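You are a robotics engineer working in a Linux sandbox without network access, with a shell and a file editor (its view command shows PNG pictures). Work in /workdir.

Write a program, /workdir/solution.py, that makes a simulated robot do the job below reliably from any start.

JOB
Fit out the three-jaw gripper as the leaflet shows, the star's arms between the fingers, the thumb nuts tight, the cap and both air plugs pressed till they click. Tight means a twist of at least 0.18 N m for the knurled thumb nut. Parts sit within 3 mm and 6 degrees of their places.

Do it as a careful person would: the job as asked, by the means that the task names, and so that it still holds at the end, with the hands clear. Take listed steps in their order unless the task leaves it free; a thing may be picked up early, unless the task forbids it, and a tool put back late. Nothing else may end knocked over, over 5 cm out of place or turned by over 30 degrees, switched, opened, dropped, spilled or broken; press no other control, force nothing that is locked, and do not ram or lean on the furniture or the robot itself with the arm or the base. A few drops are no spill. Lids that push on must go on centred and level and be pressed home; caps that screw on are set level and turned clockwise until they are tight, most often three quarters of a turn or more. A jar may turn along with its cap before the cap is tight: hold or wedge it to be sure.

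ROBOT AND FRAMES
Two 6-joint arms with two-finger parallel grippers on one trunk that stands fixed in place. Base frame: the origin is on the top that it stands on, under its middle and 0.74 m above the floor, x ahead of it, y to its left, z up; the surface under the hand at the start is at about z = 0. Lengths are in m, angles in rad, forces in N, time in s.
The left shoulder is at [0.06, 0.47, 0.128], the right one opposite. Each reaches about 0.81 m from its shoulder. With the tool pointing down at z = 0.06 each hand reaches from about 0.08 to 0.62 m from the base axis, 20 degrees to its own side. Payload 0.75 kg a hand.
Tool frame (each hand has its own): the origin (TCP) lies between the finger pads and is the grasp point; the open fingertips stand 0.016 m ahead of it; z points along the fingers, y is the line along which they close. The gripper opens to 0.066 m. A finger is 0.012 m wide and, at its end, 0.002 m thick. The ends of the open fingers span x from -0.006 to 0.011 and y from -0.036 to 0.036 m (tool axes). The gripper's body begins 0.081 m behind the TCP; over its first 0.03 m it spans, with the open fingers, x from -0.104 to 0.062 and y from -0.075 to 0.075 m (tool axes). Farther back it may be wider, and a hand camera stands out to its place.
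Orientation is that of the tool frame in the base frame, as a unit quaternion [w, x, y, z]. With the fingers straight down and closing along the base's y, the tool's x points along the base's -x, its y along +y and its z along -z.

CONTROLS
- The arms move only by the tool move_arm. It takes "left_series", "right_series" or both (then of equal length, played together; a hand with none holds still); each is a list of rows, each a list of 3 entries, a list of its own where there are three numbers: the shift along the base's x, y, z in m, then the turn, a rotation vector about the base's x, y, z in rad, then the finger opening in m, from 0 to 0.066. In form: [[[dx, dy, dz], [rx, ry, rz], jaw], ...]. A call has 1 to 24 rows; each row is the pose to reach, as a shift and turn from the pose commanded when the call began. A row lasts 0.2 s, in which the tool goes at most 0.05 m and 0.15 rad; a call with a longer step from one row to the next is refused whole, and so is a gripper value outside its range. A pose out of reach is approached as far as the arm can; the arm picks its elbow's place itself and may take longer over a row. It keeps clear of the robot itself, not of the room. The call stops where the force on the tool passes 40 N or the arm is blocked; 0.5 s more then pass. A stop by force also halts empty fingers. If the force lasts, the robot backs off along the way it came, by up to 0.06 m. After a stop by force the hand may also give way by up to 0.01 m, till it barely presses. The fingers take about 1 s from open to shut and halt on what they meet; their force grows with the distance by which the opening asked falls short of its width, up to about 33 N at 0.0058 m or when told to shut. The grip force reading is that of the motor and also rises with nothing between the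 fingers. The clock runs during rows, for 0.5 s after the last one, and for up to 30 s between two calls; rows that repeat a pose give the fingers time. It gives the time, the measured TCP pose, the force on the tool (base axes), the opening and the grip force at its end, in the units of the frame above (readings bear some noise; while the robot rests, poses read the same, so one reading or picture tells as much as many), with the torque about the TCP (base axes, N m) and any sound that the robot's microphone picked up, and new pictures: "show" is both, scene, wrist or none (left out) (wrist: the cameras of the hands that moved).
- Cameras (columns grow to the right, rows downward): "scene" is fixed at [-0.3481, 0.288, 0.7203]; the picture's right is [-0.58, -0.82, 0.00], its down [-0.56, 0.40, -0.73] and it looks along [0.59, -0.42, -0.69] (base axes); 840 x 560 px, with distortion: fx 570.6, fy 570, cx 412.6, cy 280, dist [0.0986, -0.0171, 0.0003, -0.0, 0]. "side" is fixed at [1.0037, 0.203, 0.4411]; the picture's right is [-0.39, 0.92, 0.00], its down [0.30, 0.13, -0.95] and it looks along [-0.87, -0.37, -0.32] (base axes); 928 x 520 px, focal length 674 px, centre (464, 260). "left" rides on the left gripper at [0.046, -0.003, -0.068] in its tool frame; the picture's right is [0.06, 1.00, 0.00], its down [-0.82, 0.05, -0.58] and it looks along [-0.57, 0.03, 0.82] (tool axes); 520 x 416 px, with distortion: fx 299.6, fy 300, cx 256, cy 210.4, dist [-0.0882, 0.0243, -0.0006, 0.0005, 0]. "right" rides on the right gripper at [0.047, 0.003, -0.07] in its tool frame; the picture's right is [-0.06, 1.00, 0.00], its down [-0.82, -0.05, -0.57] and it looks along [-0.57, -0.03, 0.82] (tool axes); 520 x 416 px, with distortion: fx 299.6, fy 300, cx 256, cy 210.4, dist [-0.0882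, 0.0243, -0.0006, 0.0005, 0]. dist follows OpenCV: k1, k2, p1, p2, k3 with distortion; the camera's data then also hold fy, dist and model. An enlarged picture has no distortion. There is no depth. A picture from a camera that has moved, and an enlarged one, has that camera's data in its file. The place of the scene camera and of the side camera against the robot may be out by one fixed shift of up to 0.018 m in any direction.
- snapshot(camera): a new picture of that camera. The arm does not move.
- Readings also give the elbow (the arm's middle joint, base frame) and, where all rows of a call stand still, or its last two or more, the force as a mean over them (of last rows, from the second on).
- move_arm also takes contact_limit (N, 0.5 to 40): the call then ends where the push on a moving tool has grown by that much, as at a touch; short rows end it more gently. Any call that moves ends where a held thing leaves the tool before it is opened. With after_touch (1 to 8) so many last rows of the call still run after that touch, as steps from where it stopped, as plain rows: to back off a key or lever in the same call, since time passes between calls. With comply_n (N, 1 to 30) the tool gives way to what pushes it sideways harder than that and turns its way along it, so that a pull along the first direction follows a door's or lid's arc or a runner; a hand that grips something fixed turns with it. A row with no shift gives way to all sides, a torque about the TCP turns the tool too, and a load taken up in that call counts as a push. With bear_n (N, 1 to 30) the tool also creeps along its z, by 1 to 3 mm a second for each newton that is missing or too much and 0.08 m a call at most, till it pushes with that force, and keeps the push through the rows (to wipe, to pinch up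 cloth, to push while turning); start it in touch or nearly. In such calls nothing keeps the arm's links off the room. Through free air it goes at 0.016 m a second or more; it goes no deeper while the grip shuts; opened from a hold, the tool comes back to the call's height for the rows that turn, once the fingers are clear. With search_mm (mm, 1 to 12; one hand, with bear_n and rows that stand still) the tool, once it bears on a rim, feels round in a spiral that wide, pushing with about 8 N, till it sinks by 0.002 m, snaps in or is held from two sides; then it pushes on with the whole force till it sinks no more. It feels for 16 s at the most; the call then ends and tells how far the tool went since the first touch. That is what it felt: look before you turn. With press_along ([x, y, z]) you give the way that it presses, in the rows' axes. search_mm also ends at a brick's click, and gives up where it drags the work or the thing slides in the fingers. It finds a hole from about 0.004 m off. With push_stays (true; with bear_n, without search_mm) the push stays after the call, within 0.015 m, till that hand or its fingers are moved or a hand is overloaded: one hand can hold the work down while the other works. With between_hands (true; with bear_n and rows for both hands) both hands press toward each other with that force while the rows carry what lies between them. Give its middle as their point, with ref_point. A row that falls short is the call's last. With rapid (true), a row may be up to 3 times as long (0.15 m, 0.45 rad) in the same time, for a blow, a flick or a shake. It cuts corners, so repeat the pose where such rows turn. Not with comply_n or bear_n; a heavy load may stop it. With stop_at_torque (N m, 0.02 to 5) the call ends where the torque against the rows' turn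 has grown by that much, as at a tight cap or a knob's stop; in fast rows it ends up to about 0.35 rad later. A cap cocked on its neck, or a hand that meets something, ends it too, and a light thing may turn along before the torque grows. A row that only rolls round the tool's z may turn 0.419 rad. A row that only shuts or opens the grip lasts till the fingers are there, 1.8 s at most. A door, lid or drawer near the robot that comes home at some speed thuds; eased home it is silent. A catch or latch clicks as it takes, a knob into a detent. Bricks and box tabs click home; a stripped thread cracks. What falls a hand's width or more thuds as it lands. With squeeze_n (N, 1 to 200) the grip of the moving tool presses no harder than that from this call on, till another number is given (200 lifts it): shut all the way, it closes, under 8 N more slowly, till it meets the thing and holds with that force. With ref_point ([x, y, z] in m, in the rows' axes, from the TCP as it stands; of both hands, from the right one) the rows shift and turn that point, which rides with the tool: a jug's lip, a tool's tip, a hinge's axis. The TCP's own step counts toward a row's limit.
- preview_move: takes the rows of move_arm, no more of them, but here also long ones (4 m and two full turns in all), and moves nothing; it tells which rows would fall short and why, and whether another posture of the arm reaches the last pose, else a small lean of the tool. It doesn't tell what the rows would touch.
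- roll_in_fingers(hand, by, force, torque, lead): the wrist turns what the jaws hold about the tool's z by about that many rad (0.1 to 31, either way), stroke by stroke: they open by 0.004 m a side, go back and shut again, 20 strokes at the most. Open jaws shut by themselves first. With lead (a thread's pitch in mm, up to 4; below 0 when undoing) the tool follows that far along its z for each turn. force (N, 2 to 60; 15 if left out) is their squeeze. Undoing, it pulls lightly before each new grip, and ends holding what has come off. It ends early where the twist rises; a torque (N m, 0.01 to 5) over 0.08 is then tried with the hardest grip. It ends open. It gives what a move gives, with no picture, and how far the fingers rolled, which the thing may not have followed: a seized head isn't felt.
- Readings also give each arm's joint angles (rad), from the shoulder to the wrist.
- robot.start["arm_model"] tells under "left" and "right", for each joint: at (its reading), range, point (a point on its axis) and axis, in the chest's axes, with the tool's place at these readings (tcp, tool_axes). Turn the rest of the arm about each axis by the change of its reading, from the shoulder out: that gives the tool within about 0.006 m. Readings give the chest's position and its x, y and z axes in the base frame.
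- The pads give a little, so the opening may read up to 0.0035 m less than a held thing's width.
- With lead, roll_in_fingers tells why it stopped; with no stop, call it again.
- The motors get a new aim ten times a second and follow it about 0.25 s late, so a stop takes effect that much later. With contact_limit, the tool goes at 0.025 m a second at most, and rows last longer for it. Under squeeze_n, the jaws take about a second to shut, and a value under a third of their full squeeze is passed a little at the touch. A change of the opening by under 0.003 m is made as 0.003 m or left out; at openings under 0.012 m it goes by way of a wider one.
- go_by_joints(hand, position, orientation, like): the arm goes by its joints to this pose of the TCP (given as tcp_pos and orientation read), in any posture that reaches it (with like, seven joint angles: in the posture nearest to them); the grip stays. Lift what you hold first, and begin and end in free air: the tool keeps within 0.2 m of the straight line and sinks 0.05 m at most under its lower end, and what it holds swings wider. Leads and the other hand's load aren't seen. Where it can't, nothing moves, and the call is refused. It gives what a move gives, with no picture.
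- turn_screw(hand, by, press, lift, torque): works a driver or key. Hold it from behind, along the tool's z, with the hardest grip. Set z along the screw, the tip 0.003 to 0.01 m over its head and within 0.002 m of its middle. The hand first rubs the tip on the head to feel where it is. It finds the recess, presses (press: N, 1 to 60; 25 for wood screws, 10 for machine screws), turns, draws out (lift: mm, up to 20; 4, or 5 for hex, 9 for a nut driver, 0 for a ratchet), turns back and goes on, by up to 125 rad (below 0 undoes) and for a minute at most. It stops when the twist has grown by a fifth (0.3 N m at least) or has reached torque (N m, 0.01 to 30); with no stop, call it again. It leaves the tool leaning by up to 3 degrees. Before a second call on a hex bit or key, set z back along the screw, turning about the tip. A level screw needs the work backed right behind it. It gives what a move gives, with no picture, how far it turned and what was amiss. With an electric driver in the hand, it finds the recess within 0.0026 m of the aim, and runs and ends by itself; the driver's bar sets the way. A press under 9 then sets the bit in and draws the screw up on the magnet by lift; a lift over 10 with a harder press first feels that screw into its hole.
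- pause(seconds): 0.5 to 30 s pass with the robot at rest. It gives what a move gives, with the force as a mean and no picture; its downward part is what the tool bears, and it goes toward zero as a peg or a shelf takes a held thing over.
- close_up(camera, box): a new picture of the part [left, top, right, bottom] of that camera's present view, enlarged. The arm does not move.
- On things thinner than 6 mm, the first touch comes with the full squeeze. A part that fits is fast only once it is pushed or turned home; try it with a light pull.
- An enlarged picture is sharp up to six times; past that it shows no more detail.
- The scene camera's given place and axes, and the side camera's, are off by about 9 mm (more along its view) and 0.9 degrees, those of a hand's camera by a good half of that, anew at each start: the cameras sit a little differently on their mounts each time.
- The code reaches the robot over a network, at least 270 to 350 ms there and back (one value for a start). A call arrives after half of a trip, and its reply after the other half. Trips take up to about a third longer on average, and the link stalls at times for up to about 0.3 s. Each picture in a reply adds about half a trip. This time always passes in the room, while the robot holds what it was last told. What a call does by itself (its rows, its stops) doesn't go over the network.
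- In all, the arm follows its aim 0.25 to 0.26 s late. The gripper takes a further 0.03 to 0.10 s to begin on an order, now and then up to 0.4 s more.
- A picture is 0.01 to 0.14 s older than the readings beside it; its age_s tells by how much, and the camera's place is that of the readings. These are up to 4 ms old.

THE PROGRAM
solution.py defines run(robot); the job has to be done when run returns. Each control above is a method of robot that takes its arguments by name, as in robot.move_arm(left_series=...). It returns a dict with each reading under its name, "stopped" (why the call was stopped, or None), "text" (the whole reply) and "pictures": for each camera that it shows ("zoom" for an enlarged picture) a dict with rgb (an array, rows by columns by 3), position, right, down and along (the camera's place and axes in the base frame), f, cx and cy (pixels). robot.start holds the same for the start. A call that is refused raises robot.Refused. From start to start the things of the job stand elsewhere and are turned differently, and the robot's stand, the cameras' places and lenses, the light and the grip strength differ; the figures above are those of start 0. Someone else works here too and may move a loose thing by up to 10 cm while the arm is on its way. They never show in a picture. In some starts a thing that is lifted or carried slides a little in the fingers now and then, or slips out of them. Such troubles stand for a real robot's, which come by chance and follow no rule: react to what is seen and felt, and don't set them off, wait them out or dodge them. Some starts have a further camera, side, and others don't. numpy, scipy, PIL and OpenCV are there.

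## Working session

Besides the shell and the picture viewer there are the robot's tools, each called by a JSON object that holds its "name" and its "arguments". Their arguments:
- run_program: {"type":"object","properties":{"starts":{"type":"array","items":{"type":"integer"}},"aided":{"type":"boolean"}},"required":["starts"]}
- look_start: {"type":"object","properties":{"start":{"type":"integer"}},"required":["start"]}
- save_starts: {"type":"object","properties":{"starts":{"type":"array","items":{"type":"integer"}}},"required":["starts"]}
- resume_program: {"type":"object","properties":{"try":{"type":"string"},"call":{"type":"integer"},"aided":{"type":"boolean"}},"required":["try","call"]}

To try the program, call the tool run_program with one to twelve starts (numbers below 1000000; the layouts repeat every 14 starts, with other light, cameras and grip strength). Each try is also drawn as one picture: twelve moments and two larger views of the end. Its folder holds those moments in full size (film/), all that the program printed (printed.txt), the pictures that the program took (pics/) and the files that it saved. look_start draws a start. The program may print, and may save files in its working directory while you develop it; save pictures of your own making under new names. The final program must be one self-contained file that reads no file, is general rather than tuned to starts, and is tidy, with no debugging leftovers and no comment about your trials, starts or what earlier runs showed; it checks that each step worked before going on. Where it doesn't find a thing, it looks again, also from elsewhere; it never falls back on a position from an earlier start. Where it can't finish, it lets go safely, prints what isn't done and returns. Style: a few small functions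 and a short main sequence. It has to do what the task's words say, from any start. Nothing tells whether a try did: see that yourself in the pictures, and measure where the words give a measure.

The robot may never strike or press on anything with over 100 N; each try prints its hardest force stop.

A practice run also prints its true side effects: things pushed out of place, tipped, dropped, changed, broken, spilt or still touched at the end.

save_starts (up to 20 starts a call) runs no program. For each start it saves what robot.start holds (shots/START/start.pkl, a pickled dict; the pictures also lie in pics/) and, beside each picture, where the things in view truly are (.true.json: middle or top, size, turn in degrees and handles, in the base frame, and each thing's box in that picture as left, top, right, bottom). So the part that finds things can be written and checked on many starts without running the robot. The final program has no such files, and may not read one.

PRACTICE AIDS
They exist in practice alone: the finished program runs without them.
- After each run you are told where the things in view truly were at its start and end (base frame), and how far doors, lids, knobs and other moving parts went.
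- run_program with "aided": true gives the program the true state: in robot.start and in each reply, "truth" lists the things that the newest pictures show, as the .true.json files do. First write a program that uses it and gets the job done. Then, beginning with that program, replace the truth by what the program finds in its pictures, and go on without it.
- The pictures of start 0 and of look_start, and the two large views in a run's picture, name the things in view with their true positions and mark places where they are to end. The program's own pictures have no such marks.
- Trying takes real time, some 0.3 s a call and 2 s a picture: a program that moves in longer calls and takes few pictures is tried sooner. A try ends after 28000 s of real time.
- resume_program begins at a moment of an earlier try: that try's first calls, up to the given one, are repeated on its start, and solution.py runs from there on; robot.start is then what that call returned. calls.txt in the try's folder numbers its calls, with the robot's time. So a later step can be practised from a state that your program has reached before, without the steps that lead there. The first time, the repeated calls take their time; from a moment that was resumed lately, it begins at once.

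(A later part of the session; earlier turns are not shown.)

{"name": "run_program", "arguments": {"starts": [14,15,17,18,20,21,22,23,24,25,26,27]}}

```text
start 14: the program ran to its end; ended at 201 s after 82 calls; force stops 0; side effects: none; picture: runs/014_start14/film.png
truly, at the start (base frame, m): green spring middle [0.323, -0.043, 0.009], turned 29.0 degrees; pusher star middle [-0.08, -0.138, 0.006], turned 93.0 degrees; gripper finger middle [0.239, -0.225, 0.015], turned 115.0 degrees; gripper finger middle [0.067, -0.192, 0.015], turned 172.0 degrees; gripper finger middle [0.015, -0.294, 0.015], turned 179.0 degrees; red cap middle [0.405, 0.039, 0.019], turned 114.0 degrees; knurled thumb nut middle [0.332, 0.067, 0.027], turned 114.0 degrees; knurled thumb nut middle [0.382, 0.09, 0.027], turned 114.0 degrees; knurled thumb nut middle [0.432, 0.113, 0.027], turned 114.0 degrees; blue air plug middle [0.095, 0.187, 0.027], turned 136.0 degrees; blue air plug middle [0.129, 0.223, 0.027], turned 136.0 degrees; parts board middle [0.394, 0.065, 0.01], turned 24.0 degrees; plug holder middle [0.112, 0.205, 0.013], turned 46.0 degrees
truly, at the end (base frame, m): green spring middle [0.323, -0.043, 0.009], turned 29.0 degrees; pusher star middle [-0.08, -0.138, 0.006], turned 93.0 degrees; gripper finger middle [0.239, -0.225, 0.015], turned 115.0 degrees; gripper finger middle [0.067, -0.192, 0.015], turned 172.0 degrees; gripper finger middle [0.015, -0.294, 0.015], turned 179.0 degrees; red cap middle [0.405, 0.039, 0.019], turned 114.0 degrees; knurled thumb nut middle [0.332, 0.067, 0.027], turned 114.0 degrees; knurled thumb nut middle [0.382, 0.09, 0.027], turned 114.0 degrees; knurled thumb nut middle [0.432, 0.113, 0.027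], turned 114.0 degrees; blue air plug middle [0.095, 0.187, 0.027], turned 136.0 degrees; blue air plug middle [0.129, 0.223, 0.027], turned 136.0 degrees; plug holder middle [0.112, 0.205, 0.013], turned 46.0 degrees; parts board middle [0.394, 0.065, 0.01], turned 24.0 degrees; leaflet middle [-0.122, 0.173, 0.133], turned 44.0 degrees

start 15: the program ran to its end; ended at 220 s after 90 calls; force stops 0; side effects: none; picture: runs/014_start15/film.png
truly, at the start (base frame, m): green spring middle [0.26, 0.273, 0.009], turned 1.0 degrees; pusher star middle [-0.094, -0.088, 0.006], turned 104.0 degrees; gripper finger middle [0.218, -0.185, 0.015], turned 139.0 degrees; gripper finger middle [0.06, -0.207, 0.015], turned -30.0 degrees; gripper finger middle [0.114, -0.306, 0.015], turned 169.0 degrees; red cap middle [0.426, -0.002, 0.019], turned 32.0 degrees; knurled thumb nut middle [0.347, 0.05, 0.027], turned 98.0 degrees; knurled thumb nut middle [0.401, 0.057, 0.027], turned 98.0 degrees; knurled thumb nut middle [0.456, 0.065, 0.027], turned 98.0 degrees; blue air plug middle [0.107, 0.136, 0.027], turned 163.0 degrees; blue air plug middle [0.122, 0.184, 0.027], turned 163.0 degrees; plug holder middle [0.115, 0.16, 0.013], turned 73.0 degrees; parts board middle [0.405, 0.03, 0.01], turned 8.0 degrees; leaflet middle [-0.123, 0.167, 0.133], turned 46.0 degrees
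truly, at the end (base frame, m): green spring middle [0.26, 0.273, 0.009], turned 1.0 degrees; pusher star middle [-0.094, -0.088, 0.006], turned 104.0 degrees; gripper finger middle [0.218, -0.185, 0.015], turned 139.0 degrees; gripper finger middle [0.06, -0.207, 0.015], turned -30.0 degrees; gripper finger middle [0.114, -0.306, 0.015], turned 169.0 degrees; red cap middle [0.426, -0.002, 0.019], turned 32.0 degrees; knurled thumb nut middle [0.347, 0.05, 0.027], turned 98.0 degrees; knurled thumb nut middle [0.401, 0.057, 0.027], turned 98.0 degrees; knurled thumb nut middle [0.456, 0.065, 0.027], turned 98.0 degrees; blue air plug middle [0.107, 0.136, 0.027], turned 163.0 degrees; blue air plug middle [0.122, 0.184, 0.027], turned 163.0 degrees; plug holder middle [0.115, 0.16, 0.013], turned 73.0 degrees; parts board middle [0.405, 0.03, 0.01], turned 8.0 degrees; leaflet middle [-0.123, 0.167, 0.133], turned 46.0 degrees

start 17: the program ran to its end; ended at 204 s after 90 calls; force stops 0; side effects: none; picture: runs/014_start17/film.png
truly, at the start (base frame, m): green spring middle [0.071, 0.285, 0.009], turned -165.0 degrees; pusher star middle [0.013, -0.252, 0.006], turned 123.0 degrees; gripper finger middle [0.056, -0.143, 0.015], turned -176.0 degrees; gripper finger middle [0.186, -0.203, 0.015], turned -167.0 degrees; gripper finger middle [0.196, -0.33, 0.015], turned -162.0 degrees; red cap middle [0.299, 0.15, 0.019], turned -171.0 degrees; knurled thumb nut middle [0.256, 0.114, 0.027], turned 174.0 degrees; knurled thumb nut middle [0.262, 0.169, 0.027], turned 174.0 degrees; knurled thumb nut middle [0.269, 0.224, 0.027], turned 174.0 degrees; blue air plug middle [0.166, 0.234, 0.027], turned -157.0 degrees; blue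 air plug middle [0.147, 0.28, 0.027], turned -157.0 degrees; parts board middle [0.29, 0.166, 0.01], turned 84.0 degrees; plug holder middle [0.157, 0.257, 0.013], turned 113.0 degrees
truly, at the end (base frame, m): green spring middle [0.071, 0.285, 0.009], turned -165.0 degrees; pusher star middle [0.013, -0.252, 0.006], turned 123.0 degrees; gripper finger middle [0.056, -0.143, 0.015], turned -176.0 degrees; gripper finger middle [0.186, -0.203, 0.015], turned -167.0 degrees; gripper finger middle [0.196, -0.33, 0.015], turned -162.0 degrees; red cap middle [0.299, 0.15, 0.019], turned -171.0 degrees; knurled thumb nut middle [0.256, 0.114, 0.027], turned 174.0 degrees; knurled thumb nut middle [0.262, 0.169, 0.027], turned 174.0 degrees; knurled thumb nut middle [0.269, 0.224, 0.027], turned 174.0 degrees; blue air plug middle [0.166, 0.234, 0.027], turned -157.0 degrees; blue air plug middle [0.147, 0.28, 0.027], turned -157.0 degrees; parts board middle [0.29, 0.166, 0.01], turned 84.0 degrees; plug holder middle [0.157, 0.257, 0.013], turned 113.0 degrees

start 18: the program ran to its end; ended at 203 s after 83 calls; force stops 0; side effects: none; picture: runs/014_start18/film.png
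truly, at the start (base frame, m): green spring middle [0.327, 0.326, 0.013], turned -147.0 degrees; pusher star middle [0.101, -0.13, 0.006], turned 66.0 degrees; gripper finger middle [0.278, -0.057, 0.015], turned -160.0 degrees; gripper finger middle [0.221, -0.121, 0.015], turned 54.0 degrees; gripper finger middle [0.273, -0.265, 0.015], turned -169.0 degrees; red cap middle [0.306, 0.23, 0.019], turned -170.0 degrees; knurled thumb nut middle [0.261, 0.166, 0.027], turned -170.0 degrees; knurled thumb nut middle [0.251, 0.22, 0.027], turned -170.0 degrees; knurled thumb nut middle [0.242, 0.275, 0.027], turned -170.0 degrees; blue air plug middle [0.018, 0.261, 0.027], turned 166.0 degrees; blue air plug middle [0.03, 0.309, 0.027], turned 166.0 degrees; parts board middle [0.279, 0.225, 0.01], turned 100.0 degrees; plug holder middle [0.024, 0.285, 0.013], turned 76.0 degrees
truly, at the end (base frame, m): green spring middle [0.327, 0.326, 0.013], turned -147.0 degrees; pusher star middle [0.101, -0.13, 0.006], turned 66.0 degrees; gripper finger middle [0.278, -0.057, 0.015], turned -160.0 degrees; gripper finger middle [0.221, -0.121, 0.015], turned 54.0 degrees; gripper finger middle [0.273, -0.265, 0.015], turned -169.0 degrees; red cap middle [0.306, 0.23, 0.019], turned -170.0 degrees; knurled thumb nut middle [0.261, 0.166, 0.027], turned -170.0 degrees; knurled thumb nut middle [0.251, 0.22, 0.027], turned -170.0 degrees; knurled thumb nut middle [0.242, 0.275, 0.027], turned -170.0 degrees; blue air plug middle [0.018, 0.261, 0.027], turned 166.0 degrees; blue air plug middle [0.03, 0.309, 0.027], turned 166.0 degrees; parts board middle [0.279, 0.225, 0.01], turned 100.0 degrees; plug holder middle [0.024, 0.285, 0.013], turned 76.0 degrees

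start 20: the program ran to its end; ended at 209 s after 95 calls; force stops 0; side effects: none; picture: runs/014_start20/film.png
truly, at the start (base frame, m): green spring middle [0.054, 0.13, 0.009], turned 72.0 degrees; pusher star middle [-0.001, -0.152, 0.006], turned 92.0 degrees; gripper finger middle [0.206, -0.155, 0.015], turned -179.0 degrees; gripper finger middle [0.237, -0.209, 0.015], turned -162.0 degrees; gripper finger middle [0.22, -0.312, 0.015], turned 162.0 degrees; red cap middle [0.325, 0.132, 0.019], turned -156.0 degrees; knurled thumb nut middle [0.287, 0.034, 0.027], turned -47.0 degrees; knurled thumb nut middle [0.274, 0.109, 0.027], turned -156.0 degrees; knurled thumb nut middle [0.251, 0.159, 0.027], turned -156.0 degrees; blue air plug middle [0.144, 0.238, 0.027], turned 173.0 degrees; blue air plug middle [0.151, 0.288, 0.027], turned 173.0 degrees; parts board middle [0.299, 0.121, 0.01], turned 114.0 degrees; plug holder middle [0.147, 0.263, 0.013], turned 83.0 degrees
truly, at the end (base frame, m): green spring middle [0.054, 0.13, 0.009], turned 72.0 degrees; pusher star middle [-0.001, -0.152, 0.006], turned 92.0 degrees; gripper finger middle [0.206, -0.155, 0.015], turned -179.0 degrees; gripper finger middle [0.237, -0.209, 0.015], turned -162.0 degrees; gripper finger middle [0.22, -0.312, 0.015], turned 162.0 degrees; red cap middle [0.325, 0.132, 0.019], turned -156.0 degrees; knurled thumb nut middle [0.287, 0.034, 0.027], turned -47.0 degrees; knurled thumb nut middle [0.274, 0.109, 0.027], turned -156.0 degrees; knurled thumb nut middle [0.251, 0.159, 0.027], turned -156.0 degrees; blue air plug middle [0.144, 0.238, 0.027], turned 173.0 degrees; blue air plug middle [0.151, 0.288, 0.027], turned 173.0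 degrees; parts board middle [0.299, 0.121, 0.01], turned 114.0 degrees; plug holder middle [0.147, 0.263, 0.013], turned 83.0 degrees

start 21: the program ran to its end; ended at 209 s after 88 calls; force stops 0; side effects: none; picture: runs/014_start21/film.png
truly, at the start (base frame, m): green spring middle [0.341, 0.294, 0.009], turned 7.0 degrees; pusher star middle [0.011, -0.196, 0.006], turned 101.0 degrees; gripper finger middle [0.188, -0.199, 0.015], turned 180.0 degrees; gripper finger middle [0.19, -0.156, 0.015], turned -177.0 degrees; gripper finger middle [0.284, -0.316, 0.015], turned -160.0 degrees; red cap middle [0.317, 0.206, 0.019], turned -170.0 degrees; knurled thumb nut middle [0.272, 0.142, 0.027], turned -170.0 degrees; knurled thumb nut middle [0.265, 0.185, 0.027], turned 53.0 degrees; knurled thumb nut middle [0.252, 0.25, 0.027], turned -170.0 degrees; blue air plug middle [0.145, 0.157, 0.027], turned -170.0 degrees; blue air plug middle [0.136, 0.206, 0.027], turned -170.0 degrees; parts board middle [0.29, 0.201, 0.01], turned 100.0 degrees; plug holder middle [0.141, 0.181, 0.013], turned 100.0 degrees
truly, at the end (base frame, m): green spring middle [0.341, 0.294, 0.009], turned 7.0 degrees; pusher star middle [0.011, -0.196, 0.006], turned 101.0 degrees; gripper finger middle [0.188, -0.199, 0.015], turned 180.0 degrees; gripper finger middle [0.19, -0.156, 0.015], turned -177.0 degrees; gripper finger middle [0.284, -0.316, 0.015], turned -160.0 degrees; red cap middle [0.317, 0.206, 0.019], turned -170.0 degrees; knurled thumb nut middle [0.272, 0.142, 0.027], turned -170.0 degrees; knurled thumb nut middle [0.265, 0.185, 0.027], turned 53.0 degrees; knurled thumb nut middle [0.252, 0.25, 0.027], turned -170.0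 degrees; blue air plug middle [0.145, 0.157, 0.027], turned -170.0 degrees; blue air plug middle [0.136, 0.206, 0.027], turned -170.0 degrees; plug holder middle [0.141, 0.181, 0.013], turned 100.0 degrees; parts board middle [0.29, 0.201, 0.01], turned 100.0 degrees

start 22: the program ran to its end; ended at 233 s after 105 calls; force stops 0; side effects: none; picture: runs/014_start22/film.png
truly, at the start (base frame, m): green spring middle [0.061, -0.117, 0.009], turned 140.0 degrees; pusher star middle [0.032, -0.212, 0.006], turned 126.0 degrees; gripper finger middle [0.252, -0.138, 0.015], turned -35.0 degrees; gripper finger middle [0.233, -0.238, 0.015], turned -144.0 degrees; gripper finger middle [0.183, -0.336, 0.015], turned -129.0 degrees; red cap middle [0.296, 0.163, 0.019], turned 159.0 degrees; knurled thumb nut middle [0.224, 0.131, 0.027], turned 159.0 degrees; knurled thumb nut middle [0.244, 0.183, 0.027], turned 159.0 degrees; knurled thumb nut middle [0.263, 0.234, 0.027], turned 159.0 degrees; blue air plug middle [0.085, 0.126, 0.027], turned 151.0 degrees; blue air plug middle [0.109, 0.17, 0.027], turned 151.0 degrees; parts board middle [0.27, 0.173, 0.01], turned 69.0 degrees; plug holder middle [0.097, 0.148, 0.013], turned 61.0 degrees
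truly, at the end (base frame, m): green spring middle [0.061, -0.117, 0.009], turned 140.0 degrees; pusher star middle [0.032, -0.212, 0.006], turned 126.0 degrees; gripper finger middle [0.252, -0.138, 0.015], turned -35.0 degrees; gripper finger middle [0.233, -0.238, 0.015], turned -144.0 degrees; gripper finger middle [0.183, -0.336, 0.015], turned -129.0 degrees; red cap middle [0.296, 0.163, 0.019], turned 159.0 degrees; knurled thumb nut middle [0.224, 0.131, 0.027], turned 159.0 degrees; knurled thumb nut middle [0.244, 0.183, 0.027], turned 159.0 degrees; knurled thumb nut middle [0.263, 0.234, 0.027], turned 159.0 degrees; blue air plug middle [0.085, 0.126, 0.027], turned 151.0 degrees; blue air plug middle [0.109, 0.17, 0.027], turned 151.0 degrees; parts board middle [0.27, 0.173, 0.01], turned 69.0 degrees; plug holder middle [0.097, 0.148, 0.013], turned 61.0 degrees

start 23: the program ran to its end; ended at 216 s after 97 calls; force stops 0; side effects: none; picture: runs/014_start23/film.png
truly, at the start (base frame, m): green spring middle [0.004, 0.124, 0.009], turned -96.0 degrees; pusher star middle [0.112, -0.282, 0.006], turned -13.0 degrees; gripper finger middle [0.278, -0.108, 0.015], turned -150.0 degrees; gripper finger middle [0.231, -0.246, 0.015], turned -148.0 degrees; gripper finger middle [0.263, -0.176, 0.015], turned 160.0 degrees; red cap middle [0.285, 0.174, 0.019], turned -153.0 degrees; knurled thumb nut middle [0.261, 0.1, 0.027], turned -153.0 degrees; knurled thumb nut middle [0.235, 0.149, 0.027], turned -153.0 degrees; knurled thumb nut middle [0.193, 0.207, 0.027], turned -39.0 degrees; blue air plug middle [0.035, 0.182, 0.027], turned -174.0 degrees; blue air plug middle [0.03, 0.231, 0.027], turned -174.0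 degrees; parts board middle [0.26, 0.161, 0.01], turned 117.0 degrees; plug holder middle [0.032, 0.206, 0.013], turned 96.0 degrees
truly, at the end (base frame, m): green spring middle [0.004, 0.124, 0.009], turned -96.0 degrees; pusher star middle [0.112, -0.282, 0.006], turned -13.0 degrees; gripper finger middle [0.278, -0.108, 0.015], turned -150.0 degrees; gripper finger middle [0.231, -0.246, 0.015], turned -148.0 degrees; gripper finger middle [0.263, -0.176, 0.015], turned 160.0 degrees; red cap middle [0.285, 0.174, 0.019], turned -153.0 degrees; knurled thumb nut middle [0.261, 0.1, 0.027], turned -153.0 degrees; knurled thumb nut middle [0.235, 0.149, 0.027], turned -153.0 degrees; knurled thumb nut middle [0.193, 0.207, 0.027], turned -39.0 degrees; blue air plug middle [0.035, 0.182, 0.027], turned -174.0 degrees; blue air plug middle [0.03, 0.231, 0.027], turned -174.0 degrees; parts board middle [0.26, 0.161, 0.01], turned 117.0 degrees; plug holder middle [0.032, 0.206, 0.013], turned 96.0 degrees; leaflet middle [-0.181, 0.04, 0.133], turned 87.0 degrees

start 24: the program ran to its end; ended at 214 s after 95 calls; force stops 0; side effects: none; picture: runs/014_start24/film.png
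truly, at the start (base frame, m): green spring middle [-0.003, 0.105, 0.009], turned -102.0 degrees; pusher star middle [0.014, -0.301, 0.006], turned -24.0 degrees; gripper finger middle [0.21, -0.186, 0.015], turned -155.0 degrees; gripper finger middle [0.158, -0.276, 0.015], turned -180.0 degrees; gripper finger middle [0.247, -0.359, 0.015], turned -132.0 degrees; red cap middle [0.204, 0.129, 0.019], turned -176.0 degrees; knurled thumb nut middle [0.152, 0.071, 0.027], turned -176.0 degrees; knurled thumb nut middle [0.13, 0.131, 0.027], turned 160.0 degrees; knurled thumb nut middle [0.145, 0.18, 0.027], turned -176.0 degrees; blue air plug middle [0.067, 0.132, 0.027], turned 171.0 degrees; blue air plug middle [0.074, 0.181, 0.027], turned 171.0 degrees; parts board middle [0.176, 0.127, 0.01], turned 94.0 degrees; plug holder middle [0.07, 0.157, 0.013], turned 81.0 degrees
truly, at the end (base frame, m): green spring middle [-0.003, 0.105, 0.009], turned -102.0 degrees; pusher star middle [0.014, -0.301, 0.006], turned -24.0 degrees; gripper finger middle [0.21, -0.186, 0.015], turned -155.0 degrees; gripper finger middle [0.158, -0.276, 0.015], turned -180.0 degrees; gripper finger middle [0.247, -0.359, 0.015], turned -132.0 degrees; red cap middle [0.204, 0.129, 0.019], turned -176.0 degrees; knurled thumb nut middle [0.152, 0.071, 0.027], turned -176.0 degrees; knurled thumb nut middle [0.13, 0.131, 0.027], turned 160.0 degrees; knurled thumb nut middle [0.145, 0.18, 0.027], turned -176.0 degrees; blue air plug middle [0.067, 0.132, 0.027], turned 171.0 degrees; blue air plug middle [0.074, 0.181, 0.027], turned 171.0 degrees; parts board middle [0.176, 0.127, 0.01], turned 94.0 degrees; plug holder middle [0.07, 0.157, 0.013], turned 81.0 degrees

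start 25: the program ran to its end; ended at 194 s after 88 calls; force stops 0; side effects: none; picture: runs/014_start25/film.png
truly, at the start (base frame, m): green spring middle [0.219, 0.246, 0.021], turned -16.0 degrees; pusher star middle [0.027, -0.221, 0.006], turned 108.0 degrees; gripper finger middle [0.251, -0.156, 0.015], turned 161.0 degrees; gripper finger middle [0.297, -0.22, 0.015], turned -152.0 degrees; gripper finger middle [0.214, -0.301, 0.015], turned -179.0 degrees; red cap middle [0.21, 0.196, 0.019], turned -170.0 degrees; knurled thumb nut middle [0.165, 0.132, 0.027], turned -170.0 degrees; knurled thumb nut middle [0.155, 0.186, 0.027], turned -170.0 degrees; knurled thumb nut middle [0.145, 0.24, 0.027], turned -170.0 degrees; blue air plug middle [0.005, 0.163, 0.027], turned -178.0 degrees; blue air plug middle [0.003, 0.213, 0.027], turned -178.0 degrees; parts board middle [0.183, 0.191, 0.01], turned 100.0 degrees; plug holder middle [0.004, 0.188, 0.013], turned 92.0 degrees
truly, at the end (base frame, m): green spring middle [0.219, 0.246, 0.021], turned -16.0 degrees; pusher star middle [0.027, -0.221, 0.006], turned 108.0 degrees; gripper finger middle [0.251, -0.156, 0.015], turned 161.0 degrees; gripper finger middle [0.297, -0.22, 0.015], turned -152.0 degrees; gripper finger middle [0.214, -0.301, 0.015], turned -179.0 degrees; red cap middle [0.21, 0.196, 0.019], turned -170.0 degrees; knurled thumb nut middle [0.165, 0.132, 0.027], turned -170.0 degrees; knurled thumb nut middle [0.155, 0.186, 0.027], turned -170.0 degrees; knurled thumb nut middle [0.145, 0.24, 0.027], turned -170.0 degrees; blue air plug middle [0.005, 0.163, 0.027], turned -178.0 degrees; blue air plug middle [0.003, 0.213, 0.027], turned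 -178.0 degrees; parts board middle [0.183, 0.191, 0.01], turned 100.0 degrees; plug holder middle [0.004, 0.188, 0.013], turned 92.0 degrees

start 26: the program ran to its end; ended at 202 s after 89 calls; force stops 0; side effects: none; picture: runs/014_start26/film.png
truly, at the start (base frame, m): green spring middle [0.268, 0.126, 0.009], turned 30.0 degrees; pusher star middle [0.078, -0.2, 0.006], turned 5.0 degrees; gripper finger middle [0.254, -0.154, 0.015], turned -150.0 degrees; gripper finger middle [0.1, -0.094, 0.015], turned 167.0 degrees; gripper finger middle [0.171, -0.261, 0.015], turned -68.0 degrees; red cap middle [0.326, 0.275, 0.019], turned -169.0 degrees; knurled thumb nut middle [0.281, 0.21, 0.027], turned -169.0 degrees; knurled thumb nut middle [0.271, 0.264, 0.027], turned -169.0 degrees; knurled thumb nut middle [0.27, 0.329, 0.027], turned -5.0 degrees; blue air plug middle [0.167, 0.218, 0.027], turned 169.0 degrees; blue air plug middle [0.177, 0.267, 0.027], turned 169.0 degrees; parts board middle [0.298, 0.269, 0.01], turned 101.0 degrees; plug holder middle [0.172, 0.242, 0.013], turned 79.0 degrees
truly, at the end (base frame, m): green spring middle [0.268, 0.126, 0.009], turned 30.0 degrees; pusher star middle [0.078, -0.2, 0.006], turned 5.0 degrees; gripper finger middle [0.254, -0.154, 0.015], turned -150.0 degrees; gripper finger middle [0.1, -0.094, 0.015], turned 167.0 degrees; gripper finger middle [0.171, -0.261, 0.015], turned -68.0 degrees; red cap middle [0.326, 0.275, 0.019], turned -169.0 degrees; knurled thumb nut middle [0.281, 0.21, 0.027], turned -169.0 degrees; knurled thumb nut middle [0.271, 0.264, 0.027], turned -169.0 degrees; knurled thumb nut middle [0.27, 0.329, 0.027], turned -5.0 degrees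; blue air plug middle [0.167, 0.218, 0.027], turned 169.0 degrees; blue air plug middle [0.177, 0.267, 0.027], turned 169.0 degrees; plug holder middle [0.172, 0.242, 0.013], turned 79.0 degrees; parts board middle [0.298, 0.269, 0.01], turned 101.0 degrees; leaflet middle [-0.173, 0.14, 0.133], turned 93.0 degrees

start 27: the program ran to its end; ended at 198 s after 92 calls; force stops 0; side effects: none; picture: runs/014_start27/film.png
truly, at the start (base frame, m): green spring middle [0.254, 0.206, 0.009], turned 92.0 degrees; pusher star middle [0.157, -0.19, 0.006], turned 140.0 degrees; gripper finger middle [0.287, -0.145, 0.015], turned 57.0 degrees; gripper finger middle [0.265, -0.213, 0.015], turned 175.0 degrees; gripper finger middle [0.283, -0.269, 0.015], turned -167.0 degrees; red cap middle [0.201, 0.22, 0.019], turned -97.0 degrees; knurled thumb nut middle [0.124, 0.153, 0.027], turned 177.0 degrees; knurled thumb nut middle [0.126, 0.208, 0.027], turned 177.0 degrees; knurled thumb nut middle [0.148, 0.263, 0.027], turned 141.0 degrees; blue air plug middle [0.007, 0.155, 0.027], turned 170.0 degrees; blue air plug middle [0.016, 0.204, 0.027], turned 170.0 degrees; parts board middle [0.154, 0.207, 0.01], turned 87.0 degrees; plug holder middle [0.011, 0.18, 0.013], turned 80.0 degrees
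truly, at the end (base frame, m): green spring middle [0.254, 0.206, 0.009], turned 92.0 degrees; pusher star middle [0.157, -0.19, 0.006], turned 140.0 degrees; gripper finger middle [0.287, -0.145, 0.015], turned 57.0 degrees; gripper finger middle [0.265, -0.213, 0.015], turned 175.0 degrees; gripper finger middle [0.283, -0.269, 0.015], turned -167.0 degrees; red cap middle [0.201, 0.22, 0.019], turned -97.0 degrees; knurled thumb nut middle [0.124, 0.153, 0.027], turned 177.0 degrees; knurled thumb nut middle [0.126, 0.208, 0.027], turned 177.0 degrees; knurled thumb nut middle [0.148, 0.263, 0.027], turned 141.0 degrees; blue air plug middle [0.007, 0.155, 0.027], turned 170.0 degrees; blue air plug middle [0.016, 0.204, 0.027], turned 170.0 degrees; parts board middle [0.154, 0.207, 0.01], turned 87.0 degrees; plug holder middle [0.011, 0.18, 0.013], turned 80.0 degrees
```

```bash
cd /workdir && ls dev dev/src runs | head -100 && wc -l dev/src/* && cat dev/src/00_geometry.py dev/src/10_models.py
```

```text
dev:
ba.py
build.sh
chuckfit.py
e1.py
e2.py
e3.py
e4.py
e5.py
e6.py
e7.py
e8.py
e9.py
grid.py
hooks.py
kin.py
lib0.py
mont.py
off.py
refine.py
refine2.py
show.sh
src
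src_v1
t1.py
t10.py
t11.py
t12.py
t13.py
t14.py
t15.py
t16.py
t17.py
t2.py
t3.py
t4.py
t5.py
t6.py
t7.py
t8.py
t9.py
vis0.py

dev/src:
00_geometry.py
10_models.py
15_parts.py
20_vision.py
30_arm.py
40_calib.py
50_bench.py
60_plan.py
70_work.py
80_screw.py
90_main.py

runs:
002_start4
003_start4
004_start4
005_start4
006_start13
006_start3
006_start4
007_start0
007_start13
007_start3
007_start4
008_start0
008_start13
008_start4
009_start1
009_start10
009_start13
009_start2
009_start5
009_start7
010_start5
011_start5
012_start5
013_start12
013_start5
013_start6
014_start14
014_start15
014_start17
014_start18
014_start20
014_start21
014_start22
014_start23
014_start24
014_start25
014_start26
014_start27
  151 dev/src/00_geometry.py
   28 dev/src/10_models.py
   64 dev/src/15_parts.py
  155 dev/src/20_vision.py
  240 dev/src/30_arm.py
   75 dev/src/40_calib.py
  104 dev/src/50_bench.py
   80 dev/src/60_plan.py
  173 dev/src/70_work.py
   64 dev/src/80_screw.py
   31 dev/src/90_main.py
 1165 total
"""Fits out the three-jaw gripper (here called the chuck, to tell it from the robot's hands).

Lengths are in mm. The world frame is the chuck's: its origin is on the table under the post, and
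x points at the air ports. Things are found by fitting models of their edges to the hand cameras'
pictures, and each arm learns the error of its readings by looking at the chuck.
"""
import re
from functools import lru_cache

import cv2
import numpy as np
from numpy.linalg import inv, norm
from scipy.optimize import least_squares
from scipy.spatial import ConvexHull
from scipy.spatial.transform import Rotation


class Failed(Exception):
    """A step did not work."""


# ---------------------------------------------------------------- poses and shapes

def pose(at=(0, 0, 0), turn=(0, 0, 0)):
    """The 4 x 4 pose with this place and rotation vector."""
    T = np.eye(4)
    T[:3, :3], T[:3, 3] = cv2.Rodrigues(np.array(turn, float))[0], at
    return T


def placed(at=(0, 0, 0), yaw=0, pitch=0):
    """The pose at a place, turned about z and then about its own y, in degrees."""
    return pose(at, (0, 0, np.radians(yaw))) @ pose(turn=(0, np.radians(pitch), 0))


def framed(at, axes):
    """The pose at a place in m with these three axes."""
    u, _, v = np.linalg.svd(np.transpose(axes))
    T = pose(np.multiply(at, 1000))
    T[:3, :3] = u @ v
    return T


def apply(T, points):
    return np.asarray(points, float) @ T[:3, :3].T + T[:3, 3]


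def rotvec(T):
    return Rotation.from_matrix(T[:3, :3]).as_rotvec()


def twist(T, origin):
    """The shift and the rotation vector that lead from one pose to another."""
    return np.r_[T[:3, 3] - origin[:3, 3], rotvec(T @ inv(origin))]


def angle(T, origin):
    return np.degrees(norm(twist(T, origin)[3:]))


def raised(T, height):
    return pose((0, 0, height)) @ T


def heading(vector):
    return np.degrees(np.arctan2(vector[1], vector[0]))


def lean(T):
    """How many degrees the z axis of a pose is off the vertical."""
    return np.degrees(np.arccos(np.clip(T[2, 2], -1, 1)))


def line(a, b, n):
    """n samples of a straight edge, each a point and a direction."""
    a, step = np.array(a, float), np.subtract(b, a)
    return np.c_[a + np.outer((np.arange(n) + .5) / n, step), np.tile(step / norm(step), (n, 1))]


def circle(x, y, z, r, n):
    a = np.arange(n) * 2 * np.pi / n
    return np.c_[x + r * np.cos(a), y + r * np.sin(a), z + 0 * a, -np.sin(a), np.cos(a), 0 * a]


class Solid:
    """A convex body with sampled edges. Without corners it is edges only and hides nothing."""

    def __init__(self, corners=(), edges=(), barrel=None):
        self.corners, self.edges, self.barrel = np.reshape(corners, (-1, 3)), list(edges), barrel
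        self.planes = np.array([[0, 0, 0, 1e3]])
        if len(corners):
            self.planes = np.unique(ConvexHull(corners).equations.round(6), axis=0)

    def outside(self, points):
        """How far each point lies outside each face."""
        return points @ self.planes[:, :3].T + self.planes[:, 3]

    def hides(self, points, eye):
        a, b = self.outside(points) + .08, self.outside(eye) + .08
        t = a / (a - b + 1e-12)
        return np.where(b <= a, t, 0).max(1) < np.minimum(np.where(b > a, t, 1).min(1), 1)


def box(x0, x1, y, z0, z1, yaw=0, n=(24, 14, 6)):
    c = apply(placed(yaw=yaw), [(a, b, z) for a in (x0, x1) for b in (-y, y) for z in (z0, z1)])
    return Solid(c, [line(c[i], c[i + k], m) for k, m in zip((4, 2, 1), n)
                     for i in range(8) if not i & k])


def rod(r, z0, z1, out=0, yaw=0, n=48):
    x, y, _ = apply(placed(yaw=yaw), (out, 0, 0))
    corners = np.concatenate([circle(x, y, z, r, 20)[:, :3] for z in (z0, z1)])
    return Solid(corners, [circle(x, y, z, r, n) for z in (z0, z1)], (x, y, r, z0, z1, n // 3))


def ring(r, z, out=0, yaw=0, n=48):
    x, y, _ = apply(placed(yaw=yaw), (out, 0, 0))
    return Solid(edges=[circle(x, y, z, r, n)])


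def hidden(model, points, eye):
    return np.any([solid.hides(points, eye) for solid in model], axis=0)


def edges(model, eye):
    """The samples of all edges of a model, with the outlines of its round parts from the eye."""
    found = []
    for solid in model:
        found += solid.edges
        if solid.barrel:
            x, y, r, z0, z1, n = solid.barrel
            away = eye[:2] - (x, y)
            for side in (1, -1):
                a = np.radians(heading(away)) + side * np.arccos(r / max(norm(away), r))
                at = x + r * np.cos(a), y + r * np.sin(a)
                found.append(line((*at, z0), (*at, z1), n))
    return np.concatenate(found)


def cloud(model):
    return edges(model, np.array([0, 0, 1e3]))[:, :3]


def seen_edges(model, T, covers=()):
    """The edges that a camera sees of a model at T, behind (model, pose) pairs that may cover it."""
    found = edges(model, inv(T)[:3, 3])
    for cover, at in [(model, T), *covers]:
        found = found[~hidden(cover, apply(inv(at) @ T, found[:, :3]), inv(at)[:3, 3])]
    return found


# ---------------------------------------------------------------- the things of the job

JAWS, PORTS = (60, 180, 300), (-14.74, 14.74)
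STUD, PORT = 69, 78.6
CHUCK = [box(-85, 85, 85, 0, 10, n=(20, 20, 1)), box(50, 89, 34, 44.6, 74.8),
         rod(61.5, 37.6, 81.4, n=120), ring(60.5, 82.4, n=120),
         rod(5, 82.4, 113.8, n=24), rod(3.5, 113.8, 122, n=24)]
for jaw in JAWS:
    CHUCK += [box(26.7, 82.6, 12.35, 68.3, 90, jaw, (36, 20, 6)),
              rod(3, 90, 112, STUD, jaw, 18), rod(2.9, 90, 100.7, 50, jaw, 12),
              ring(3.6, 82.7, 50, jaw + 46, 12), ring(3.6, 82.7, 50, jaw + 74, 12)]
for port in PORTS:
    CHUCK += [ring(8.55, 74.8, PORT, port, 32), ring(3.95, 74.8, PORT, port, 24)]


@lru_cache
def fingers(gap):
    """The hand's two fingers in its tool frame, with the edges that its camera sees."""
    both = []
    for side in (1, -1):
        c = np.array([(x, side * (gap / 2 - .1 + y), 16 - back) for back in (0, 25, 70)
                      for x in (8.5 + .173 * back, -1.5 - .356 * back)
                      for y in (.1 * back, 1.6 + .504 * back)])
        both.append(Solid(c, [line(c[0], c[2], 20), line(c[0], c[1], 6),
                              line(c[2], c[6], 30), line(c[1], c[5], 30)]))
    return both
```

```bash
cd /workdir && cat dev/src/15_parts.py dev/src/20_vision.py
```

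```text
HAND = [box(-34, 34, 75, -111, -81), box(30, 60, 13, -95, -64), box(-104, 34, 26, -200, -84)]
PAD = np.array([3.5, 0, 11])        # the point of the tool that is brought to a part's pinch
TRUNK = [rod(48, 0, 50, -15), box(-50, 15, 32, 50, 105),
         Solid(np.r_[circle(-20, 0, 100, 20, 12), circle(-125, 0, 480, 20, 12)][:, :3],
               [line(p[:3], p[:3] + (-105, 0, 380), 50) for p in circle(-20, 0, 100, 20, 12)])]


def down(at, yaw, pitch=0):
    """The pose of a tool that points down, with its camera looking along the heading yaw."""
    return placed(at, yaw, 180 + pitch)


class Part:
    """A kind of part. Its frame has its origin under the hole or stem that it is fitted by.

    turns: how many turns about its z leave it alike
    pinches: the places where fingertips can take it, each with the tool's heading and the width
    rests: the ways in which it can lie on the table, as (roll, pitch) in degrees, upright first
    entry: the height of its origin as it first meets the chuck
    push: the force within which it has to click, if it does
    """

    def __init__(self, name, colour, model, turns, pinches, rests, entry, push=None):
        self.name, self.colour, self.model = name, colour, model
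        self.rests, self.entry, self.push = rests, entry, push
        self.twins = [placed(yaw=yaw) for yaw in range(0, 360, 360 // turns)]
        self.grips = [(down(at, yaw, pitch) @ pose(-PAD), width)
                      for at, yaw, width in pinches for pitch in range(-180, 180, 10)]
        self.points = cloud(model)
        self.middle = (self.points.min(0) + self.points.max(0)) / 2
        self.size = 2 * norm(self.points - self.middle, axis=1).max()

    def lying(self, rest, yaw):
        """Its pose as it rests on the table with its middle over the origin."""
        T = placed(yaw=yaw) @ pose(turn=np.radians([*rest, 0])) @ pose(-self.middle)
        return raised(T, -apply(T, self.points)[:, 2].min())


SPRING = Part("spring", "green", [rod(9.4, .5, 17.5), ring(7.5, 17.3)],
              24, [((0, 0, 9.5), 0, 19)], [(0, 0), (0, 90), (0, 40)], 123)
STAR = Part("star", "yellow",
            [rod(14, 0, 12), ring(6, 12)] + [box(10, 47.4, 6.2, .5, 11.5, jaw + 60) for jaw in JAWS],
            3, [((26, 0, 8), yaw, 13) for yaw in (0, 180)], [(0, 0)], 123)
CAP = Part("cap", "red", [rod(9, 0, 12.1), ring(7, 14.1)],
           24, [((0, 0, 8), 0, 18)], [(0, 0), (0, 90), (0, 180)], 123, 28)
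FINGER = Part("finger", "black",
              [box(-38.8, 11.9, 10.95, 0, 11.9), box(-37.4, -27.4, 10.9, 11.9, 29.8),
               box(-38.9, -37.4, 9, 13.8, 28.8, n=(1, 14, 6)),
               ring(3.6, 11.9, 0, n=24), ring(3.6, 11.9, -19, n=24)],
              1, [((-12, 0, 8), yaw, 22) for yaw in (0, 180)],
              [(0, 0), (0, -90), (90, 0), (-90, 0), (0, 155)], 113)
NUT = Part("nut", "other",
           [rod(7.4, 0, 19.2, n=24), rod(13.1, 19.2, 29.1, n=24), ring(12, 30), ring(3.27, 30, n=24)],
           24, [((0, 0, 24), 0, 26)], [(0, 0), (0, 90), (0, 74), (0, 180)], 113)
PLUG = Part("plug", "cyan", [rod(4, 0, 16, n=24), rod(8, 16, 19), rod(6.9, 19, 31, n=24), rod(8, 31, 34)],
            24, [((0, 0, 26), 0, 15)], [(0, 0), (0, 90), (0, 180)], 74.8, 34)

THREAD = 6      # how far a nut is screwed down, at 1 mm a turn
STEPS = [(SPRING, pose((0, 0, 82.4))), (STAR, pose((0, 0, 100.4))), (CAP, pose((0, 0, 112.4))),
         *[(FINGER, placed(yaw=jaw) @ pose((STUD, 0, 90))) for jaw in JAWS],
         *[(NUT, placed(yaw=jaw) @ pose((STUD, 0, 102 + THREAD))) for jaw in JAWS],
         *[(PLUG, placed(yaw=port) @ pose((PORT, 0, 58.8))) for port in PORTS]]


# ---------------------------------------------------------------- pictures

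COLOURS = {"table": ((20, .1, .42), (75, .38, 9)), "blue": ((208, .3, .15), (245, 2, 9)),
           "green": ((75, .28, .1), (165, 2, 9)), "yellow": ((28, .38, .45), (75, 2, 9)),
           "red": ((-30, .38, .2), (18, 2, 9)), "cyan": ((165, .25, .3), (208, 2, 9)),
           "black": ((-30, 0, 0), (330, .5, .42))}      # least and most hue, saturation and value


def grown(mask, pixels):
    return cv2.dilate(mask.astype(np.uint8), np.ones((2 * pixels + 1,) * 2)) > 0


def blobs(mask):
    """The connected pieces of a mask that are more than specks, the largest first."""
    _, labels, stats, _ = cv2.connectedComponentsWithStats(mask.astype(np.uint8))
    return [labels == k for k in np.argsort(-stats[:, -1]) if k and stats[k, -1] > 11]


class Picture:
    """A picture with its camera's data and colour gradients."""

    def __init__(self, data):
        self.rgb, self.size = data["rgb"], np.array(data["rgb"].shape[1::-1])
        self.focal = np.array([data["f"], data.get("fy", data["f"])])
        self.centre = np.array([data["cx"], data["cy"]])
        self.dist = np.array(data.get("dist", np.zeros(5)), float)
        self.read = framed(data["position"], [data["right"], data["down"], data["along"]])
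        soft = cv2.GaussianBlur(16 * np.sqrt(self.rgb.astype(np.float32) + 6), (0, 0), .9)
        self.slopes = [cv2.Sobel(soft, -1, dx, 1 - dx, scale=1 / 8) for dx in (1, 0)]
        self.noise = np.median(norm(self.slopes[0], axis=2))

    def project(self, points):
        q = points[..., :2] / np.maximum(points[..., 2:], 1)
        k1, k2, p1, p2, _ = self.dist
        r = (q * q).sum(-1, keepdims=True)
        q = q * (1 + r * (k1 + r * k2) + 2 * (q @ [p2, p1])[..., None]) + r * [p2, p1]
        return q * self.focal + self.centre

    def ground(self, camera, height):
        """For each pixel, the point of the world that it shows at a height, and its area there."""
        q = (np.stack(np.meshgrid(*map(np.arange, self.size)), -1) - self.centre) / self.focal
        q = cv2.undistortPoints(q.reshape(-1, 1, 2), np.eye(3), self.dist).reshape(q.shape)
        rays = np.dstack([q, np.ones(q.shape[:2])]) @ camera[:3, :3].T
        depth = (camera[2, 3] - height) / np.maximum(-rays[..., 2], .01)
        return camera[:3, 3] + depth[..., None] * rays, depth ** 2 / self.focal.prod()

    def outline(self, bodies, view):
        """The mask of the pixels that (model, pose) pairs cover, with the world seen as view."""
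        mask = np.zeros(self.size[::-1], np.uint8)
        for model, T in bodies:
            for solid in model:
                points = apply(view @ T, cloud([solid]))
                points = points[points[:, 2] > .4 * norm(points, axis=1)]
                if len(points):
                    cv2.fillConvexPoly(mask, cv2.convexHull(self.project(points).astype(np.int32)), 1)
        return grown(mask, 3)

    def colours(self, table):
        """The mask of each of COLOURS, and of all that is neither table nor blue, given the table's colour."""
        rgb = cv2.GaussianBlur(np.float32(self.rgb / table * (.8, .76, .64)), (0, 0), .7)
        hsv = cv2.cvtColor(rgb, cv2.COLOR_RGB2HSV)
        hsv[..., 0] = (hsv[..., 0] + 30) % 360 - 30
        masks = {name: ((hsv >= low) & (hsv < high)).all(-1) for name, (low, high) in COLOURS.items()}
        return {**masks, "other": ~grown(masks["table"] | masks["blue"], 1)}

    def shows(self, pixels):
        return ((pixels > 3) & (pixels < self.size - 4)).all(-1)

    def trace(self, T, samples):
        """The pixels of edge samples, and the edges' normals there."""
        at = self.project(apply(T, samples[:, :3]))
        along = self.project(apply(T, samples[:, :3] + .1 * samples[:, 3:])) - at
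        return at, along[:, ::-1] * [1, -1] / (norm(along, axis=1, keepdims=True) + 1e-9)

    def contrast(self, gx, gy, nx, ny):
        """The gradient along a normal, and from 0 to 1 how clearly it is an edge across it."""
        across = norm(gx * nx + gy * ny, axis=-1)
        clear = np.maximum(across - 1.5 * norm(gx * ny - gy * nx, axis=-1) - self.noise, 0)
        return across, clear / (clear + 3 * self.noise + 2)

    def peaks(self, at, normal, reach):
        """The offsets and strengths of the picture's edges along each normal."""
        t = np.arange(-reach - 1, reach + 2.)
        grid = (at[:, None] + t[:, None] * normal[:, None]).astype(np.float32)
        g, strength = self.contrast(*(cv2.remap(s, grid, None, cv2.INTER_LINEAR) for s in self.slopes),
                                    *normal.T[:, :, None, None])
        a, b, c = g[:, :-2], g[:, 1:-1], g[:, 2:]
        offset = t[1:-1] + np.clip((c - a) / np.maximum(2 * (2 * b - a - c), 1e-6), -1, 1)
        return offset, strength[:, 1:-1] * ((b > a) & (b >= c))


def fit(picture, model, guess, doubt, reach, covers=(), axes=None):
    """Moves a model from a guessed pose onto the picture's edges, from up to reach mm away.

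    Poses are in the camera's frame. doubt is the guess's, in mm and degrees, along the given axes
    or the model's own. Gives the pose and, from 0 to 1, how well its edges are matched.
    """
    axes = np.kron(np.eye(2), (inv(guess) @ (guess if axes is None else axes))[:3, :3])
    T, prior = guess, axes / np.r_[doubt[:3], np.radians(doubt[3:])] ** 2 @ axes.T
    for spread in np.geomspace(max(reach * picture.focal[0] / norm(T[:3, 3]) / 2, 1.5), .7, 6):
        samples = seen_edges(model, T, covers)
        samples = samples[picture.shows(picture.trace(T, samples)[0])]
        if len(samples) < 12:
            return guess, 0.
        at, normal = picture.trace(T, samples)
        offset, strength = picture.peaks(at, normal, int(2.5 * spread + 2))

        def shift(moved):
            return ((picture.project(apply(moved, samples[:, :3])) - at) * normal).sum(1)

        for _ in range(4):
            now = shift(T)
            J = np.stack([(shift(T @ pose(d[:3], d[3:])) - now) / 1e-4 for d in np.eye(6) * 1e-4], 1)
            miss = offset - now[:, None]
            pull = strength * np.exp(-.5 * (miss / spread) ** 2)
            weight = 1 / (pull.sum(1) + .25) / (4 * spread ** 2)
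            strayed = inv(guess) @ T
            d = np.linalg.solve(J.T * (weight * pull.sum(1)) @ J + prior,
                                J.T @ (weight * (pull * miss).sum(1))
                                - prior @ np.r_[strayed[:3, 3], rotvec(strayed)])
            T = T @ pose(d[:3], d[3:])
    return T, (strength * (abs(miss) < 1.2)).max(1).mean()


def search(picture, model, guesses, shifts, blur, keep=4):
    """The best of the guessed poses, each moved by its best shift (camera's axes), by edge match."""
    width = max(blur * picture.focal[0] / norm(guesses[0][:3, 3]), 1.5)
    disc = cv2.getStructuringElement(cv2.MORPH_ELLIPSE, (2 * int(width) + 1,) * 2)
    maps = np.array([cv2.GaussianBlur(cv2.dilate(picture.contrast(*picture.slopes, *n)[1], disc),
                                      (0, 0), width / 2)
                     for n in circle(0, 0, 0, 1, 16)[:8, :2].tolist()])
    maps -= .5 * maps.mean(0)
    found = []
    for T in guesses:
        samples = seen_edges(model, T)
        samples = samples[::len(samples) // 200 + 1]
        way = np.rint(heading(picture.trace(T, samples)[1].T) / 22.5).astype(int) % 8
        at = picture.project(apply(T, samples[:, :3]) + shifts[:, None])
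        shown = picture.shows(at)
        at = np.rint(at * shown[..., None]).astype(int)
        match = (maps[way, at[..., 1], at[..., 0]] * shown).mean(1)
        found.append((match.max(), pose(shifts[match.argmax()]) @ T))
    return [T for _, T in sorted(found, key=lambda one: -one[0])[:keep]]


def grid(T, span, step):
    """Shifts that cover a square in the xy plane of a pose."""
    side = np.arange(-span, span + 1e-6, step)
    return np.array([(x, y, 0) for x in side for y in side]) @ T[:3, :3].T


def best(fits):
    return max(fits, key=lambda one: one[1])
```

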